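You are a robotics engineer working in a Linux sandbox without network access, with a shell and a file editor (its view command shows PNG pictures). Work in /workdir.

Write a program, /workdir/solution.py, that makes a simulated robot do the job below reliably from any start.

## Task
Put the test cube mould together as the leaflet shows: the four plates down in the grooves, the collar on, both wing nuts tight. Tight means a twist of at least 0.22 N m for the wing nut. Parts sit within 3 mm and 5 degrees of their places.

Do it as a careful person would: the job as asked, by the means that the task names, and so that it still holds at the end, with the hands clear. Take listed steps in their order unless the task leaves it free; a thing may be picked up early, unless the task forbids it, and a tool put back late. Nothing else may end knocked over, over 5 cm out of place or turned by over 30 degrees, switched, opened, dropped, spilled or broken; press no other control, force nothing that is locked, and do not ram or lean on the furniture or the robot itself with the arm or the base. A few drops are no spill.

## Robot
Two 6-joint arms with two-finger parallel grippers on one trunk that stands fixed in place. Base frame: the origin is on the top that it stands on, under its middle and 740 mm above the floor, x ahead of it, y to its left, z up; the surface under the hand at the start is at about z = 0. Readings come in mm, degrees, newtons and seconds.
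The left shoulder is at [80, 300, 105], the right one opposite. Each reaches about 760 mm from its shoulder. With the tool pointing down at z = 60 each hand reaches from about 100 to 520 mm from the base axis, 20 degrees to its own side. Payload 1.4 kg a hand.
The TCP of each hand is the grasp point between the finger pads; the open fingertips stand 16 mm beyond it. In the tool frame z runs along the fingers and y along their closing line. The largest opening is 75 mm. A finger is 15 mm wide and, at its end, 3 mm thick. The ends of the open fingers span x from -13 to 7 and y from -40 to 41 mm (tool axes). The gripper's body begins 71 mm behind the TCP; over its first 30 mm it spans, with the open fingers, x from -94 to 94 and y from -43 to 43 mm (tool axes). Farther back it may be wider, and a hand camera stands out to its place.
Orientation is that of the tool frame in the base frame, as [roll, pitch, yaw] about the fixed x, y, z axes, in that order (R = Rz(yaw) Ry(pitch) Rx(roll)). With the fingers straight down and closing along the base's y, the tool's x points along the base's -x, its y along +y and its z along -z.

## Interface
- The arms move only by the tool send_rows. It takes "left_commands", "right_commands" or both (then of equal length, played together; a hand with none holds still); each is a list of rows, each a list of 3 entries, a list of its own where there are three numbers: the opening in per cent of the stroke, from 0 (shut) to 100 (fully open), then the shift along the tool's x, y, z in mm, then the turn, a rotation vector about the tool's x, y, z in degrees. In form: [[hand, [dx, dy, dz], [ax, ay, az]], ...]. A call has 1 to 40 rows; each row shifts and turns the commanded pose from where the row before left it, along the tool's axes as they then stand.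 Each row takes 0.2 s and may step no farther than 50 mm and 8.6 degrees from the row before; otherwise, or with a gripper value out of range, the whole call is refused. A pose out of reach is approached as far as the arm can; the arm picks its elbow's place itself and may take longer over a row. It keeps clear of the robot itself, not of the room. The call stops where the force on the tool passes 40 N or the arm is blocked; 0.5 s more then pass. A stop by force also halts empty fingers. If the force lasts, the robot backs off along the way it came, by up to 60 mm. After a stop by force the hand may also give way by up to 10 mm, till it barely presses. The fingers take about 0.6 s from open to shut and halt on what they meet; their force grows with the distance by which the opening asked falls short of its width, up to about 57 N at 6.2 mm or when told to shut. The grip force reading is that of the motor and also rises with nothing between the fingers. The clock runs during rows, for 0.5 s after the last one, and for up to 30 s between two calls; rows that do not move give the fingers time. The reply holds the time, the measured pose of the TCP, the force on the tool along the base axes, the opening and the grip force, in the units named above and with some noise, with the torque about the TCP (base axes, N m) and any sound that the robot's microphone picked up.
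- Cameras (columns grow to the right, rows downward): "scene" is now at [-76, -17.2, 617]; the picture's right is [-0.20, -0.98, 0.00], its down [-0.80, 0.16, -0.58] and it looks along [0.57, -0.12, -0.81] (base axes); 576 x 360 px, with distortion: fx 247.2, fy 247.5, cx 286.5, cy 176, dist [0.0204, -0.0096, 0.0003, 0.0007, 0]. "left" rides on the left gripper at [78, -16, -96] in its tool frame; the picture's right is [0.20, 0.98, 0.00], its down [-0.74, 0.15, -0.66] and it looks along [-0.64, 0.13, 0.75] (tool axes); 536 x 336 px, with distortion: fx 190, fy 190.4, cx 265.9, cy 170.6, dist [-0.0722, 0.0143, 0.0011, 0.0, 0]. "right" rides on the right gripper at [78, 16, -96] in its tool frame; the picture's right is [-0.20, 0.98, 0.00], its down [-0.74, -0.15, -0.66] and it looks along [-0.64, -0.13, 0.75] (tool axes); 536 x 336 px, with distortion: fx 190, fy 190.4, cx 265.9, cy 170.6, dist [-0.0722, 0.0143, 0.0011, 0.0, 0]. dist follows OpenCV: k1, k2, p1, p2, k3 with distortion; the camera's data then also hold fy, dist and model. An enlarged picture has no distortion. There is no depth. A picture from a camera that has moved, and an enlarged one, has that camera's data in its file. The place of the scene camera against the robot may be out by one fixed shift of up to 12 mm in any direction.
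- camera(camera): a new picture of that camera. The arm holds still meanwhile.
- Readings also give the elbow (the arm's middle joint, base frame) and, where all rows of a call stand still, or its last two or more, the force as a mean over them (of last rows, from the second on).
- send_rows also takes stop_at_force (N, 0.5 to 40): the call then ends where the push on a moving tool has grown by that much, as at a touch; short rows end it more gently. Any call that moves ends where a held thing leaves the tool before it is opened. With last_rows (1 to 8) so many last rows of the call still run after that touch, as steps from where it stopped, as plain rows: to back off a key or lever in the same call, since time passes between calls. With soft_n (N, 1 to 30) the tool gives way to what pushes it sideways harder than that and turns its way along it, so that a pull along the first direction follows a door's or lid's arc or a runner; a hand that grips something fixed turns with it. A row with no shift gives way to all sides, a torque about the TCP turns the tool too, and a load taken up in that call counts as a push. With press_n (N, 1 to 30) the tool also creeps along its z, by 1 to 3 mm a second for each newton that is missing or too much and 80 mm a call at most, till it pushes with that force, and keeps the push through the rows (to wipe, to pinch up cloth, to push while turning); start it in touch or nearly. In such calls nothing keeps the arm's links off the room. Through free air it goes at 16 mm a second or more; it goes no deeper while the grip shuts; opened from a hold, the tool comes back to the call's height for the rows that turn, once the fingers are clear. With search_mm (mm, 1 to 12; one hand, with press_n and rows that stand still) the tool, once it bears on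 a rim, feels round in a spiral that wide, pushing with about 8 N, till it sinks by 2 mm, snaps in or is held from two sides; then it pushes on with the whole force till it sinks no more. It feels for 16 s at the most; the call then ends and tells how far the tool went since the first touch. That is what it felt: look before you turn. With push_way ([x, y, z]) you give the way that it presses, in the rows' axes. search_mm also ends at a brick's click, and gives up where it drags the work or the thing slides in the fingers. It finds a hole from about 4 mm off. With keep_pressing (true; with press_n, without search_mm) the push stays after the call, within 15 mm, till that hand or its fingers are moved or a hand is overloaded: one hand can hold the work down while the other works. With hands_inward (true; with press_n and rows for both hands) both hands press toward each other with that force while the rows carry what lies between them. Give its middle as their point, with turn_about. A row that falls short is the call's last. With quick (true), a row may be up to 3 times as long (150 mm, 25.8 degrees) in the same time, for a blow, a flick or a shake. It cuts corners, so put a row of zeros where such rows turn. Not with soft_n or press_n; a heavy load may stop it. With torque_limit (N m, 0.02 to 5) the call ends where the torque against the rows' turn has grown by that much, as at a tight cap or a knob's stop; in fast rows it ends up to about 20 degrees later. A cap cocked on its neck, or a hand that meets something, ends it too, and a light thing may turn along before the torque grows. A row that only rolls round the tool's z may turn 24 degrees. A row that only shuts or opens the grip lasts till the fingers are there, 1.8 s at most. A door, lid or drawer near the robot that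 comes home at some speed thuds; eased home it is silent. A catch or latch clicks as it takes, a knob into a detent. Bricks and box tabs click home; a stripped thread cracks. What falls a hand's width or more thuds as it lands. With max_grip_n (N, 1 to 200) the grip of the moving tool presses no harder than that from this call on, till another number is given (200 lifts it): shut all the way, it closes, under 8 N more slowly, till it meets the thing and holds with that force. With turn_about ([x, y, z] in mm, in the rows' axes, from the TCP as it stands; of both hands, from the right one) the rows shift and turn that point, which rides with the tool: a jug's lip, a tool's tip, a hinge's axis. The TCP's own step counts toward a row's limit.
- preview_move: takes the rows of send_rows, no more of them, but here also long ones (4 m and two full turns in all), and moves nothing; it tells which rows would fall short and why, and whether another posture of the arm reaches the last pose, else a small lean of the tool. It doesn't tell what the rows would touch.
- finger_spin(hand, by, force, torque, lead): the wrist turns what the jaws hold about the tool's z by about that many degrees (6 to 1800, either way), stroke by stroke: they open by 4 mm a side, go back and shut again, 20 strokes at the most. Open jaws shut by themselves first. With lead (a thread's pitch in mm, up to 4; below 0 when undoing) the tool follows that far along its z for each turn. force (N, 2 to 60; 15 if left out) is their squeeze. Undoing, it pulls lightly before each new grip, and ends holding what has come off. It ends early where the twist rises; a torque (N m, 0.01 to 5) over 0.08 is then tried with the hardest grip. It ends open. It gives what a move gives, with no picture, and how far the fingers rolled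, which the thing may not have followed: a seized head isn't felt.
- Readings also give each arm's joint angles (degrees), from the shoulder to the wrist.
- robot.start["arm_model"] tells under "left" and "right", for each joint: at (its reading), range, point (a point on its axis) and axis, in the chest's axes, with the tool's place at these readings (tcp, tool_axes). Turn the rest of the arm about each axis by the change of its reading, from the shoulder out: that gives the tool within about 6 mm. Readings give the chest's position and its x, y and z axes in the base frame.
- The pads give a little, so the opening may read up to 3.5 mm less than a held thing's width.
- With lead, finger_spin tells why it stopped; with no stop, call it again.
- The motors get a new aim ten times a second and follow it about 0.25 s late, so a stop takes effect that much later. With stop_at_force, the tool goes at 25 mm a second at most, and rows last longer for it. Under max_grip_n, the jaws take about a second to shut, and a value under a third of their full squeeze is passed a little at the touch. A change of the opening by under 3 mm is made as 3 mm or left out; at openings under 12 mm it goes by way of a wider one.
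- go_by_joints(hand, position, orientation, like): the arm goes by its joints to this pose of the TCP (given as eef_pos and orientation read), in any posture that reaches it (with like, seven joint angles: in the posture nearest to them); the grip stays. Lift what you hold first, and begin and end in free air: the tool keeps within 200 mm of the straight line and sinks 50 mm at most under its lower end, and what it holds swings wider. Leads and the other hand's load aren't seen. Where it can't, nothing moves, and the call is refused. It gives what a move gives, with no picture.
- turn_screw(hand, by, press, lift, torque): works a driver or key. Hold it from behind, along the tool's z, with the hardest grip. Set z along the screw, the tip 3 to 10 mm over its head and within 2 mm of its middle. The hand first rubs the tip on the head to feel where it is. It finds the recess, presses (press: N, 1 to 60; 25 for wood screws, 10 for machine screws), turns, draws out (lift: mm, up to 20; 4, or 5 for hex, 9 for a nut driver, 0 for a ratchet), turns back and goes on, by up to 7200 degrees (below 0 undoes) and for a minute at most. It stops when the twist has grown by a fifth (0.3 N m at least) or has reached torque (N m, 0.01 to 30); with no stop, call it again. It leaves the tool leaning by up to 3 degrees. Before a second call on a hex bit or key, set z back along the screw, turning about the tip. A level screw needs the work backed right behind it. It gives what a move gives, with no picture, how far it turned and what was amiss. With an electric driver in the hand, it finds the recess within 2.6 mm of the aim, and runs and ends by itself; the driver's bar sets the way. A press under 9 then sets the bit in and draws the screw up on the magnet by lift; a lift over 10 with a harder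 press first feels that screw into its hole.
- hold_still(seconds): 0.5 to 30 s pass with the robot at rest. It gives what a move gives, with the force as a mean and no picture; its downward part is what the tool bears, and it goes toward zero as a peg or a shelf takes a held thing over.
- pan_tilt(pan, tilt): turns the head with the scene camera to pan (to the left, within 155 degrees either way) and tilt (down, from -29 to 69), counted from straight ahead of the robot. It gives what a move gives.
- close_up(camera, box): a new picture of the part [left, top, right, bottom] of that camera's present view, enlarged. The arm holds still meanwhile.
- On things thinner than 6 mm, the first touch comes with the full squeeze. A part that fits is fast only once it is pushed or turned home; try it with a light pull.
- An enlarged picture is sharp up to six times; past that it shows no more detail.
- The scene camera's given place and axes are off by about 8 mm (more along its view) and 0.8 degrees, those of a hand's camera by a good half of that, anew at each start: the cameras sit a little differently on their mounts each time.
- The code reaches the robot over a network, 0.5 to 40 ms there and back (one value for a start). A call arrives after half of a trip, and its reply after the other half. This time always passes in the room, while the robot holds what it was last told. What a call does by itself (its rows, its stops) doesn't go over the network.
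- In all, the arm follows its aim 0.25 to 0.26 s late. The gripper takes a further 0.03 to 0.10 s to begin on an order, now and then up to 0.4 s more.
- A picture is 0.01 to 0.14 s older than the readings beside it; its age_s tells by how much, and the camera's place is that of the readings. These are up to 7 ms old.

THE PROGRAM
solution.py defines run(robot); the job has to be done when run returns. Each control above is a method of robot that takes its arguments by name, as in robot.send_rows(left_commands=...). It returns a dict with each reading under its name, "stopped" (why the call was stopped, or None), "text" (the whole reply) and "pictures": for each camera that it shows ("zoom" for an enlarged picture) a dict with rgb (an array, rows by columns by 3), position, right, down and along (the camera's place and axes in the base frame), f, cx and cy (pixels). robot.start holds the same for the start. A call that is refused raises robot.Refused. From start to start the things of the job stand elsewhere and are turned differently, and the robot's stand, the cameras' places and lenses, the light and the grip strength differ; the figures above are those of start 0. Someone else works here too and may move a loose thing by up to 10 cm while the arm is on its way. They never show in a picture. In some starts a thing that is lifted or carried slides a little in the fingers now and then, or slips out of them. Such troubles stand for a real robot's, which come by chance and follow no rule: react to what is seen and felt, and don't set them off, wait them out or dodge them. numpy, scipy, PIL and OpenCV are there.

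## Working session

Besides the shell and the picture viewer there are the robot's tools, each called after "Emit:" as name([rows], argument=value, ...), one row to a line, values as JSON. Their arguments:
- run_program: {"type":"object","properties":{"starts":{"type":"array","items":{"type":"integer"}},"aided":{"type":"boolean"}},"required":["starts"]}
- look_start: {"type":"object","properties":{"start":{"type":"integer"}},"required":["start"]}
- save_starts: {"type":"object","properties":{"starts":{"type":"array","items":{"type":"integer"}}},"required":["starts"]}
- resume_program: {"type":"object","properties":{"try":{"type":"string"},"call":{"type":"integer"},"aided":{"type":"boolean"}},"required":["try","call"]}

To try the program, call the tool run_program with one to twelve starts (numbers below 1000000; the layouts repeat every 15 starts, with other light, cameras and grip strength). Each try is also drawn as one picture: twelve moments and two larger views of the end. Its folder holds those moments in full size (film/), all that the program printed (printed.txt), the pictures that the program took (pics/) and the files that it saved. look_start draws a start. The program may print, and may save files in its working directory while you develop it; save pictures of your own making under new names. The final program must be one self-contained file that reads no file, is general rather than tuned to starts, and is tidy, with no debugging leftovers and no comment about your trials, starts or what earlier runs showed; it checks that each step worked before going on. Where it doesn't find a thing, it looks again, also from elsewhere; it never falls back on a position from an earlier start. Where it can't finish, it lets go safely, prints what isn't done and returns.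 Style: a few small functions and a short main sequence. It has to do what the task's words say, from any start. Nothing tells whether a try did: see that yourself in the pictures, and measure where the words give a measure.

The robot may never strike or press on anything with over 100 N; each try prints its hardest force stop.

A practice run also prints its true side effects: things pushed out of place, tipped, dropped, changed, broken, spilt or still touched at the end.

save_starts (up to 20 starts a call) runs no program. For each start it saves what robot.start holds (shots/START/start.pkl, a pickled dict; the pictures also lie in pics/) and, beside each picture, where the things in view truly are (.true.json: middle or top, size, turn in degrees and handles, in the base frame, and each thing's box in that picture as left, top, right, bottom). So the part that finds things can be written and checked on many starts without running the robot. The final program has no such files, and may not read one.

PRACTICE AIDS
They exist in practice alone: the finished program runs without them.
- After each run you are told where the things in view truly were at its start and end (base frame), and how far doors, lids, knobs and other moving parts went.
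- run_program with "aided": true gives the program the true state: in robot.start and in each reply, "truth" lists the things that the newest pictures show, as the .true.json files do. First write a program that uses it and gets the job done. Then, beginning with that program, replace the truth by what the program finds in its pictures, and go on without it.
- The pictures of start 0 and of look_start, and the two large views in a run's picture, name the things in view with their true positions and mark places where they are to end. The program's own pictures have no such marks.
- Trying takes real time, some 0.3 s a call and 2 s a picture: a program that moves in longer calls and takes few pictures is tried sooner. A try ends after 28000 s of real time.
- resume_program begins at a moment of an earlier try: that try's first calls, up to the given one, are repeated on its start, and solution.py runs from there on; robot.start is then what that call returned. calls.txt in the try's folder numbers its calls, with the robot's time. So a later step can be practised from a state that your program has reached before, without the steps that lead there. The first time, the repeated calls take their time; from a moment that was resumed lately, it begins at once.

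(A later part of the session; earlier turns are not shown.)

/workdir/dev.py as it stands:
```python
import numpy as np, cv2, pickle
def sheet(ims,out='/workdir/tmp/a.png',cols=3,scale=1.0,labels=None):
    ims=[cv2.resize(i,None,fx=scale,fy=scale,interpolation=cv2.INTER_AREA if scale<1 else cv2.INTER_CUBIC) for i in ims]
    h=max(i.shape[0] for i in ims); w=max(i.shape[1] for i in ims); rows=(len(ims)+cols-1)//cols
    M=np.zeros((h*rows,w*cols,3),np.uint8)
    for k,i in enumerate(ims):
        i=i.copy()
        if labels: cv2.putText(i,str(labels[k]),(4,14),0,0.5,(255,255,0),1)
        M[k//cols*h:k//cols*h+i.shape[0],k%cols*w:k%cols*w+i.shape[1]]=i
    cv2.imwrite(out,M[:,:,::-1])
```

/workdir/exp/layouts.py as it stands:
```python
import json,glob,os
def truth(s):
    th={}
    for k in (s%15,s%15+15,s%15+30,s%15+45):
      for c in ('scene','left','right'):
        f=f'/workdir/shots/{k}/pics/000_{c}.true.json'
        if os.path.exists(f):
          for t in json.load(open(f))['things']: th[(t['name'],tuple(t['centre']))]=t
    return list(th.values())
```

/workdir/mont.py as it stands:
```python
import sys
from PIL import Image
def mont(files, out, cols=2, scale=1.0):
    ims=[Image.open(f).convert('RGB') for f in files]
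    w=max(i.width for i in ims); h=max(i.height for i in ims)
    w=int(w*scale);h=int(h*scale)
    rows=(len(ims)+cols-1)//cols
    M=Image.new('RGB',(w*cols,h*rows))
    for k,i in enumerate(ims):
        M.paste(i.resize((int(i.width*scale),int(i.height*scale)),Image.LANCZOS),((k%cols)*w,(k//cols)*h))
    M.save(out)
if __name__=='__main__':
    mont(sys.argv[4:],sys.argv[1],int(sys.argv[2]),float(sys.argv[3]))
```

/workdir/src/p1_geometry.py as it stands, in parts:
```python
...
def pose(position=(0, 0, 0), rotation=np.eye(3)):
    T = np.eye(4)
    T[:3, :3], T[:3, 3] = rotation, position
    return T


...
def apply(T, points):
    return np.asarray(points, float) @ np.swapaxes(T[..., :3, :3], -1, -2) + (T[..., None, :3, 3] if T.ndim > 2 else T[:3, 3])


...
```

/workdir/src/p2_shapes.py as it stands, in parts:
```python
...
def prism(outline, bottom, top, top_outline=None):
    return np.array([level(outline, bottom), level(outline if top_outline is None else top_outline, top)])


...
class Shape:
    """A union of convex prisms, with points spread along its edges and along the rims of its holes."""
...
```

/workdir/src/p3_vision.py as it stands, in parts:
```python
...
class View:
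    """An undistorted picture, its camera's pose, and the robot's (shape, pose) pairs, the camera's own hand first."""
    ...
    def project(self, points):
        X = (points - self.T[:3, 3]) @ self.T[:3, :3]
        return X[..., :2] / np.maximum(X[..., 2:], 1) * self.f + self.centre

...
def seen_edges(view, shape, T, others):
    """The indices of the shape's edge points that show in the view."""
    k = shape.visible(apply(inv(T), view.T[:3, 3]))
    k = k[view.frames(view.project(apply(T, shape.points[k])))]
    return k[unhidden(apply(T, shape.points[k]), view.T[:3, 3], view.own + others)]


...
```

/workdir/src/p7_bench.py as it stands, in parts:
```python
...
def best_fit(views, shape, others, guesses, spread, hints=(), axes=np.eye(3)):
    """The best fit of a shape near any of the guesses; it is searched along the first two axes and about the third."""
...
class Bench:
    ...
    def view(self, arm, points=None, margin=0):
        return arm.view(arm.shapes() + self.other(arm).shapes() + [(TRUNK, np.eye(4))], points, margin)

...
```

Emit:
run_program(starts=[0])

```text
start 0: the program ran to its end; ended at 95 s after 47 calls; force stops 0; side effects: none; picture: runs/008_start0/film.png
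truly, at the start (base frame, mm): mould base middle [312.0, 25.0, 44.0], turned 99.0 degrees; grooved side middle [115.0, 43.0, 25.0], turned -85.0 degrees; grooved side middle [363.0, 349.0, 25.0], turned 5.0 degrees; cross plate middle [235.0, -224.0, 29.0], turned -90.0 degrees; cross plate middle [235.0, -268.0, 29.0], turned -90.0 degrees; cross plate middle [235.0, -312.0, 29.0], turned -90.0 degrees; cross plate middle [235.0, -356.0, 29.0], turned -90.0 degrees; filling collar middle [456.0, -260.0, 10.0], turned 87.0 degrees; wing nut middle [122.0, 212.0, 8.0], turned -79.0 degrees; wing nut middle [501.0, 101.0, 8.0], turned -107.0 degrees; leaflet middle [673.0, 77.0, 133.0], turned -87.0 degrees
truly, at the end (base frame, mm): mould base middle [312.0, 25.0, 44.0], turned 99.0 degrees; grooved side middle [115.0, 43.0, 25.0], turned -85.0 degrees; grooved side middle [363.0, 349.0, 25.0], turned 5.0 degrees; cross plate middle [235.0, -224.0, 29.0], turned -90.0 degrees; cross plate middle [235.0, -268.0, 29.0], turned -90.0 degrees; cross plate middle [235.0, -312.0, 29.0], turned -90.0 degrees; cross plate middle [235.0, -356.0, 29.0], turned -90.0 degrees; filling collar middle [456.0, -260.0, 10.0], turned 87.0 degrees; wing nut middle [122.0, 212.0, 8.0], turned -79.0 degrees; wing nut middle [501.0, 101.0, 8.0], turned -107.0 degrees
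```

```bash
cd /workdir && cut -c1-210 runs/008_start0/dbg.txt; ls runs/008_start0
```

```text
[2 t10]    text: send_rows left joints allow a turn about the tool's z of: [240.0, -10.0]
[2 t10] swing left n=2 to [-27. -15.  85.  80.  57. 103.] miss [-0.1 -0.  -0.   1.   0.1  0. ]
[3 t10] fingers left True [-0.6  4.1  3.2]
[4 t12]    text: send_rows left joints allow a turn about the tool's z of: [240.0, -10.0]
[4 t12] grip left 0 -> 0.0
[6 t21]    text: send_rows right joints allow a turn about the tool's z of: [10.0, -240.0]
[7 t22]    text: send_rows right joints allow a turn about the tool's z of: [10.0, -240.0]
[7 t22] swing right n=2 to [-27. -15.  85.  80.  57. 103.] miss [-0.1 -0.2  0.3 -0.8  0.2  0. ]
[8 t22] fingers right True [-5.9  2.6  8.4]
[9 t23]    text: send_rows right joints allow a turn about the tool's z of: [10.0, -240.0]
[9 t23] grip right 0 -> 0.0
[10 t25]    text: send_rows left joints allow a turn about the tool's z of: [230.0, -10.0]
[10 t25] swing left n=1 to [-27. -15.  85.  80.  57. 103.] miss [ 0.1  0.   0.1 -1.3  0.   0. ]
[11 t25] cand base (317.6,78.9,0.0|0.0,0.0,99.0) (641.6,204.9,0.0|0.0,0.0,93.0) (623.6,750.9,0.0|0.0,0.0,180.0) (641.6,102.9,0.0|0.0,0.0,-93.0)
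[12 t25] fit#1 base sc=0.71 su=12 (323.1,37.5,-2.2|1.9,1.3,-80.9) d=[  4.3 -42.6  -2.2   1.6  -1.7   0.1] sig=[27.4 26.3 17.1  3.2  4.1  5.2] 0.9s
[12 t25] cand side (131.6,60.9,0.0|0.0,0.0,96.0) (146.6,192.9,0.0|0.0,0.0,75.0)
[13 t25] fit#2 side sc=0.80 su=1 (132.5,52.2,-1.0|-0.1,-0.1,98.0) d=[ 0.9 -8.7 -1.   0.1 -0.   2. ] sig=[15.1 13.7  2.5  0.6  0.6  4.5] 0.7s
[14 t25] fit#3 side sc=0.08 su=0 (146.8,196.5,0.0|0.0,-0.0,-104.8) d=[ 0.2  3.6  0.  -0.  -0.   0.2] sig=[13.6 13.2  2.2  0.5  0.5  4.3] 0.8s
[14 t25] cand nut (146.5,223.9,8.0|90.0,0.0,-85.0) (124.6,157.9,0.0|0.0,0.0,51.6) (526.4,110.6,8.0|90.0,0.0,-100.8) (137.1,215.4,0.0|0.0,0.0,51.6)
[15 t25] fit#4 nut sc=0.60 su=1 (140.9,226.6,7.9|90.0,-0.0,-76.8) d=[-5.4  1.  -0.1 -0.   0.   8.2] sig=[13.6 13.3  2.4  0.5  0.5 10.1] 0.4s
[16 t25] fit#5 nut sc=0.26 su=1 (116.3,149.3,0.2|0.0,0.0,55.5) d=[-8.2 -8.6  0.2  0.   0.   4. ] sig=[13.2 13.1  2.   0.5  0.5 10.1] 0.5s
[17 t25] fit#6 nut sc=0.60 su=1 (525.6,126.3,8.1|90.0,0.0,-104.4) d=[-0.6 16.4  0.1  0.   0.  -3.5] sig=[13.4 15.8  2.1  0.5  0.5 10.1] 0.4s
[17 t25] cand leaflet (729.6,202.9,0.0|0.0,0.0,180.0)
[18 t25] fit#7 leaflet sc=0.35 su=1 (727.5,219.3,0.1|-0.1,-0.0,-177.2) d=[-4.3 16.3  0.2  0.1  0.   2.8] sig=[13.2 16.9  3.2  0.5  0.4  4.2] 0.3s
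[19 t33]    text: send_rows right joints allow a turn about the tool's z of: [10.0, -240.0]
[19 t33] swing right n=1 to [-27. -15.  85.  80.  57. 103.] miss [-0.  -0.  -0.5  0.8 -0.4 -0.6]
[20 t33] cand base (307.3,12.2,0.0|0.0,0.0,-84.0)
[21 t33] fit#8 base sc=0.75 su=5 (304.0,55.4,18.0|-3.8,4.4,-82.7) d=[-18.1  10.3  17.7   3.7   4.4  -3.1] sig=[28.8 24.1 20.8  3.2  4.1  3.6] 0.6s
[21 t33] cand collar (437.0,-239.4,0.0|0.0,0.0,-93.0) (533.0,-99.4,0.0|0.0,0.0,27.0)
[22 t33] fit#9 collar sc=0.89 su=6 (470.0,-245.2,-1.2|-0.3,-0.2,88.1) d=[32.9 -5.8 -1.2  0.1 -0.3  1.1] sig=[13.8 13.2  3.5  0.5  0.6  4.1] 0.8s
[23 t39]    text: send_rows left joints allow a turn about the tool's z of: [240.0, -10.0]
[23 t39] swing left n=1 to [ 35. -15.  85.  80.  57. 103.] miss [ 0.5 -0.2  0.2 -0.4  0.2  1.3]
[24 t39] cand collar (462.2,-275.3,0.0|0.0,0.0,90.0)
[25 t39] fit#10 collar sc=0.76 su=16 (462.2,-271.9,7.0|-0.5,0.6,87.6) d=[ -0.1 -24.5   7.   -0.6  -0.4   0.2] sig=[4.4 7.5 3.8 0.4 0.5 0.6] 0.1s
[25 t39] cand rack (243.4,-310.2,0.0|0.0,0.0,90.0) (243.4,-265.2,0.0|0.0,0.0,90.0)
[26 t39] fit#11 rack sc=0.70 su=4 (245.7,-289.4,0.2|0.0,0.3,92.2) d=[ 2.3 20.9  0.2 -0.3  0.   2.2] sig=[13.3 12.3  1.5  0.4  0.4  4. ] 0.5s
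[26 t39] cand side (120.4,43.8,0.0|0.0,0.0,93.0) (123.4,19.8,0.0|0.0,0.0,96.0)
[26 t39] cand leaflet (691.4,62.8,0.0|0.0,0.0,-81.0) (791.4,42.8,0.0|0.0,0.0,-72.0)
[27 t39] fit#12 leaflet sc=0.37 su=4 (712.4,67.4,1.9|0.1,0.1,-81.5) d=[20.7  4.6  1.8  0.2 -0.1 -0.5] sig=[12.2 13.2  2.6  0.4  0.4  4. ] 0.2s
[28 t39] fit#13 leaflet sc=0.35 su=2 (796.9,59.6,-0.2|0.0,0.0,-68.7) d=[ 6.4 14.1 -0.2  0.   0.   3.3] sig=[12.3 13.6  2.8  0.4  0.4  4. ] 0.3s
[29 t45]    text: send_rows left joints allow a turn about the tool's z of: [230.0, -10.0]
[29 t45] swing left n=1 to [-35. -15.  85.  80.  57. 103.] miss [-0.4  0.5 -0.8  0.5 -0.1 -1.8]
[30 t49]    text: send_rows right joints allow a turn about the tool's z of: [10.0, -240.0]
[30 t49] swing right n=1 to [ 35. -15.  85.  80.  57. 103.] miss [ 0.   0.3  0.5  0.8 -1.  -0. ]
[31 t49] cand base (310.0,70.2,0.0|0.0,0.0,105.0) (292.0,124.2,0.0|0.0,0.0,105.0) (190.0,100.2,0.0|0.0,0.0,-177.0)
[32 t49] fit#14 base sc=0.81 su=4 (314.4,25.7,2.0|0.0,-0.2,-79.0) d=[ 4.4 -8.3  2.  -0.2 -0.2 -0. ] sig=[2.7 5.  2.3 0.5 0.4 0.4] 0.1s
[32 t49] cand side (120.8,35.3,0.0|0.0,0.0,96.0) (342.8,347.3,0.0|0.0,0.0,6.0)
[33 t49] fit#15 side sc=0.74 su=5 (350.2,363.7,-2.8|-0.2,-0.3,-171.9) d=[ 7.5 16.3 -2.8  0.2  0.3  2.1] sig=[12.4 12.2  2.5  0.5  0.4  4. ] 0.9s
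[33 t49] cand leaflet (690.8,98.3,0.0|0.0,0.0,-90.0) (530.8,198.3,0.0|0.0,0.0,30.0) (480.8,58.3,0.0|0.0,0.0,90.0)
[34 t49] fit#16 leaflet sc=0.28 su=1 (682.8,104.9,-0.0|-0.0,-0.0,-87.7) d=[-8.   4.7 -0.  -0.   0.   2.3] sig=[12.2 12.5  1.8  0.4  0.4  4. ] 0.2s
[35 t49] fit#17 leaflet sc=0.21 su=1 (522.4,207.4,-0.0|-0.0,0.0,30.7) d=[-7.9  9.5  0.  -0.  -0.   0.7] sig=[12.2 12.4  1.6  0.4  0.4  4. ] 0.3s
[36 t49] fit#18 leaflet sc=0.21 su=0 (485.7,56.6,0.1|0.0,0.0,91.6) d=[ 4.8 -0.4  0.1 -0.   0.   1.6] sig=[12.2 12.4  1.7  0.4  0.4  4. ] 0.2s
[37 t55]    text: send_rows right joints allow a turn about the tool's z of: [10.0, -240.0]
[37 t55] swing right n=1 to [-35. -15.  85.  80.  57. 103.] miss [ 0.  -0.2 -0.6 -0.6  2.4  0.3]
[38 t64]    text: send_rows left joints allow a turn about the tool's z of: [70.0, -180.0]
[39 t68]    text: send_rows left joints allow a turn about the tool's z of: [10.0, -240.0]
[39 t68] swing left n=1 to [  27.  -15.   85.   80.  123. -103.] miss [-0.  -0.5  0.9  0.1 -0.5  0.3]
[40 t68] cand leaflet (699.6,121.4,0.0|0.0,0.0,-84.0) (799.6,221.4,0.0|0.0,0.0,180.0) (779.6,-58.6,0.0|0.0,0.0,174.0) (909.6,221.4,0.0|0.0,0.0,180.0)
[41 t68] fit#19 leaflet sc=0.58 su=3 (720.3,116.6,16.2|1.9,-0.6,-84.5) d=[16.3 -3.3 14.7 -0.5 -1.9 -0.5] sig=[13.1 13.5  9.9  0.9  1.4  4. ] 0.5s
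[42 t77]    text: send_rows left joints allow a turn about the tool's z of: [180.0, -70.0]
[43 t82]    text: send_rows left joints allow a turn about the tool's z of: [240.0, -10.0]
[43 t82] swing left n=1 to [-35. -15.  85.  80.  57. 103.] miss [-0.2 -0.2 -0.3  0.   0.4 -0.1]
[44 t90]    text: send_rows right joints allow a turn about the tool's z of: [180.0, -80.0]
[45 t95]    text: send_rows right joints allow a turn about the tool's z of: [230.0, -10.0]
[45 t95] swing right n=1 to [  27.  -15.   85.   80.  123. -103.] miss [ 0.2  0.4  0.3 -0.1 -0.8  0.2]
[46 t95] cand collar (466.3,-242.7,0.0|0.0,0.0,90.0)
[47 t95] fit#20 collar sc=0.87 su=0 (468.7,-242.7,-2.2|0.2,-0.1,90.4) d=[-1.6 -0.  -2.2  0.1  0.2  0.1] sig=[6.7 5.9 5.1 0.9 1.3 0.5] 0.2s
[47 t95] thing base [312.9  38.   43.7] (312.9,38.0,0.0|-0.0,0.0,-78.1)
[47 t95] thing side [118.2  44.1  25.1] (118.2,44.0,0.0|0.1,0.1,97.8)
[47 t95] thing nut [115.6 213.8   8. ] (127.1,216.6,8.0|90.0,0.0,-76.5)
[47 t95] thing nut [499.2 123.4   8. ] (510.7,120.7,8.0|90.0,0.0,-103.5)
[47 t95] thing collar [ 470.7 -242.5   10.3] (470.7,-242.5,0.0|-0.1,0.1,90.3)
[47 t95] thing rack [ 252.9 -287.2    7.5] (252.9,-287.2,0.0|0.0,0.1,92.9)
[47 t95] thing side [348.7 363.9  25. ] (348.7,363.9,-0.1|-0.1,-0.0,-171.8)
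[47 t95] thing leaflet [662.7 116.2 132.5] (709.0,120.6,0.0|-0.0,-0.0,-84.6)
[47 t95] thing plate [ 256.3 -353.    29.1] (256.3,-353.1,4.1|0.1,-0.0,-177.1)
[47 t95] thing plate [ 254.  -309.1   29. ] (254.0,-309.1,4.0|0.1,-0.0,-177.1)
[47 t95] thing plate [ 251.8 -265.2   29. ] (251.8,-265.2,4.0|0.1,-0.0,-177.1)
[47 t95] thing plate [ 249.5 -221.2   28.9] (249.5,-221.3,3.9|0.1,-0.0,-177.1)
[47 t95] cal left [-3.9  0.1  0.8  2.9 -1.3 -0.9 -0.1 -0.   0.4 -0.2  0.1  0.2] gap [1.3 1.  1.2 0.5 1.  1. ]
[47 t95] cal right [ 2.4  0.3 -1.1 -3.3  0.4 -2.9 -0.  -0.  -0.1  0.1 -0.1 -0.2] gap [1.1 0.9 0.5 0.5 0.7 0.6]
[47 t95] real 86s
calls.txt
dbg.txt
film
film.png
fits
pics
printed.txt
solution.py
```

```bash
cd /workdir && cat > fits.sh <<'EOF'
#!/bin/bash
# fits.sh RUN SCALE COLS n n n ...
r=$1; s=$2; c=$3; shift 3; f=""
for n in "$@"; do f="$f $(ls /workdir/runs/$r/fits/$(printf %03d $n)_*.jpg)"; done
cd /workdir && python3 mont.py tmp/a.png $c $s $f
EOF
chmod +x fits.sh; ./fits.sh 008_start0 0.5 3 19 12 16 11 4 15
```

```text
(no output)
```

View /workdir/tmp/a.png

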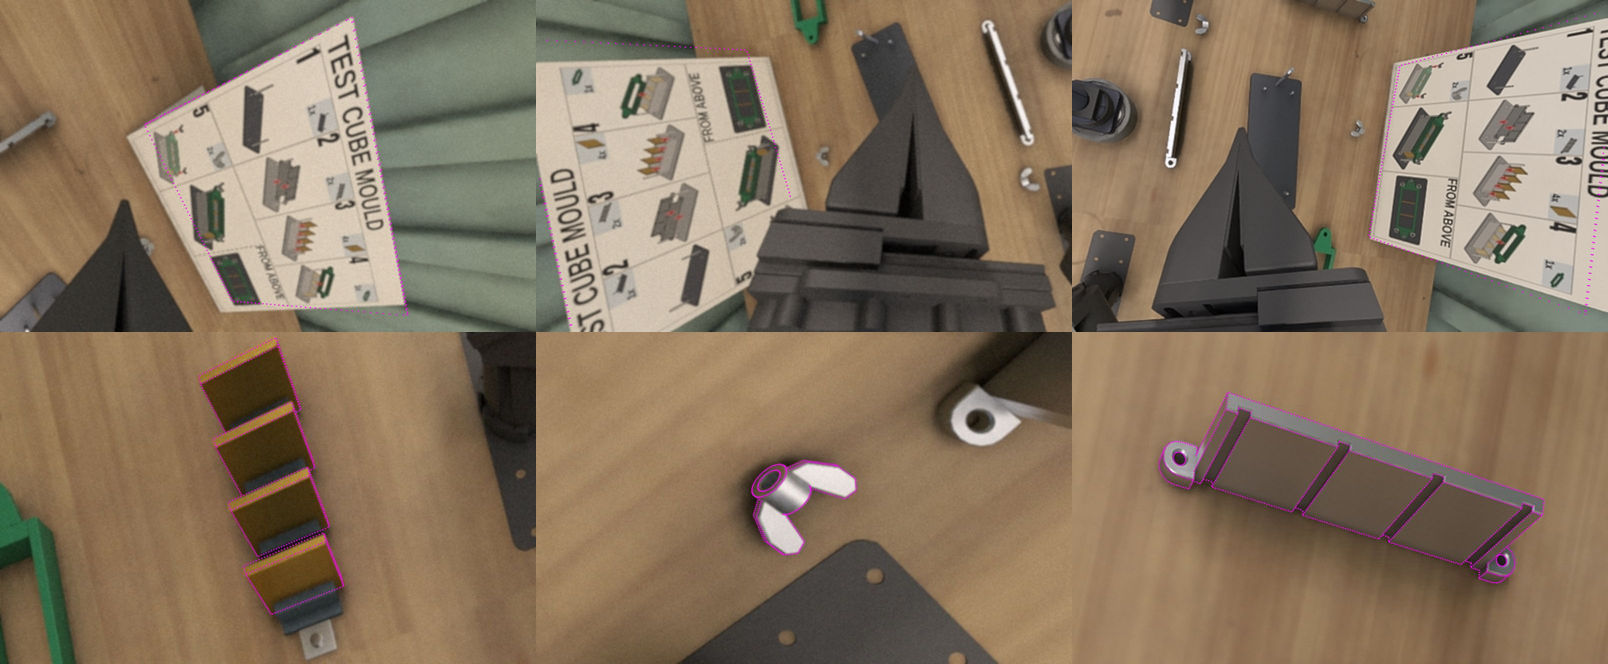

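```bash
cd /workdir && cat > exp/load.py <<'EOF'
from dev import *
import glob,time,sys,os
for f in sorted(glob.glob('/workdir/src/p[1-9]_*.py'))+['/workdir/exp/layouts.py']: exec(open(f).read())
np.set_printoptions(precision=2,suppress=True,linewidth=200)
def fmt(T):
    r = Rotation.from_matrix(T[:3, :3]).as_euler('xyz', degrees=True)
    return f'({T[0,3]:.1f},{T[1,3]:.1f},{T[2,3]:.1f}|{r[0]:.1f},{r[1]:.1f},{r[2]:.1f})'
def loadfit(run,n):
    d=pickle.load(open(f'/workdir/runs/{run}/fits/{n:03d}.pkl','rb'))
    mk=lambda L:[(Shape(s,spacing=99),T) for s,T in L]
    d['views']=[View(dict(v,rgb=cv2.imdecode(v['rgb'],1)),v['T'],mk(v['own'])) for v in d['views']]
    d['others']=mk(d['others']); name=d['shape'][2]; d['name']=name
    d['shape']=next((k.shape for k in KINDS if k.name==name),None) or Shape(*d['shape'][:2])
    return d
def draw(view, shape, T, others=[], im=None, colour=(255, 0, 255)):
    if im is None: im = cv2.resize(view.rgb, None, fx=2, fy=2, interpolation=cv2.INTER_CUBIC)
    for u, v in view.project(apply(T, shape.points[seen_edges(view, shape, T, others)])) * 2 + .5:
        cv2.circle(im, (int(u * 8), int(v * 8)), 6, colour, -1, cv2.LINE_AA, 3)
    return im
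EOF
cat > exp/l1.py <<'EOF'
exec(open('/workdir/exp/load.py').read())
D=[loadfit('008_start0',n) for n in (12,16,19)]
for top in (0,20,30,38,45,55,70):
  for w in (210,):
    S=Shape([prism([(-96, 0), (-95, 0), (top+1, 264), (top, 265)], -w, w)[..., [2, 0, 1]]], spacing=8)
    o=[]
    for d in D:
        T=d['guesses'][0]; T=pose(T[:3,3]*.5+np.array([673,100,0])*.5,T[:3,:3])
        f=best_fit(d['views'],S,[],[T],d['spread']); o.append(f'{f.score:.2f} {fmt(f.T)}')
    print(top,w,*o)
EOF
python3 - < exp/l1.py
```

```text
0 210 0.23 (689.8,91.2,0.8|0.0,0.0,-80.2) 0.50 (674.3,106.6,-0.1|-0.0,-0.0,-84.8) 0.59 (683.4,116.3,5.7|0.6,-0.4,-84.3)
20 210 0.44 (681.2,91.4,-0.1|-0.0,-0.0,-77.6) 0.63 (674.4,106.3,-0.2|-0.0,-0.1,-84.8) 0.61 (688.5,115.0,-5.7|-0.7,-0.2,-84.0)
30 210 0.43 (679.2,90.6,-0.3|-0.0,-0.0,-78.5) 0.71 (674.3,106.5,-0.1|-0.0,-0.1,-84.7) 0.62 (683.5,114.5,5.8|0.6,-0.4,-84.2)
38 210 0.47 (680.5,90.5,-0.4|-0.0,0.0,-80.3) 0.82 (674.4,106.2,-0.1|-0.0,-0.1,-84.7) 0.70 (683.6,114.4,5.8|0.6,-0.3,-84.2)
45 210 0.59 (673.7,91.6,-0.7|-0.0,0.0,-81.3) 0.88 (674.1,106.1,0.1|-0.0,-0.1,-84.7) 0.79 (680.9,114.7,12.5|1.4,-0.2,-84.1)
55 210 0.78 (668.0,92.1,-2.5|-0.2,-0.1,-83.1) 0.83 (673.3,105.7,0.7|0.1,-0.0,-84.5) 0.85 (682.4,112.2,6.8|0.8,-0.6,-84.9)
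70 210 0.75 (668.7,91.5,-0.6|-0.0,0.0,-84.6) 0.71 (674.7,103.8,-0.2|-0.0,-0.0,-84.9) 0.73 (687.7,112.9,-3.1|-0.4,-0.0,-84.1)
```

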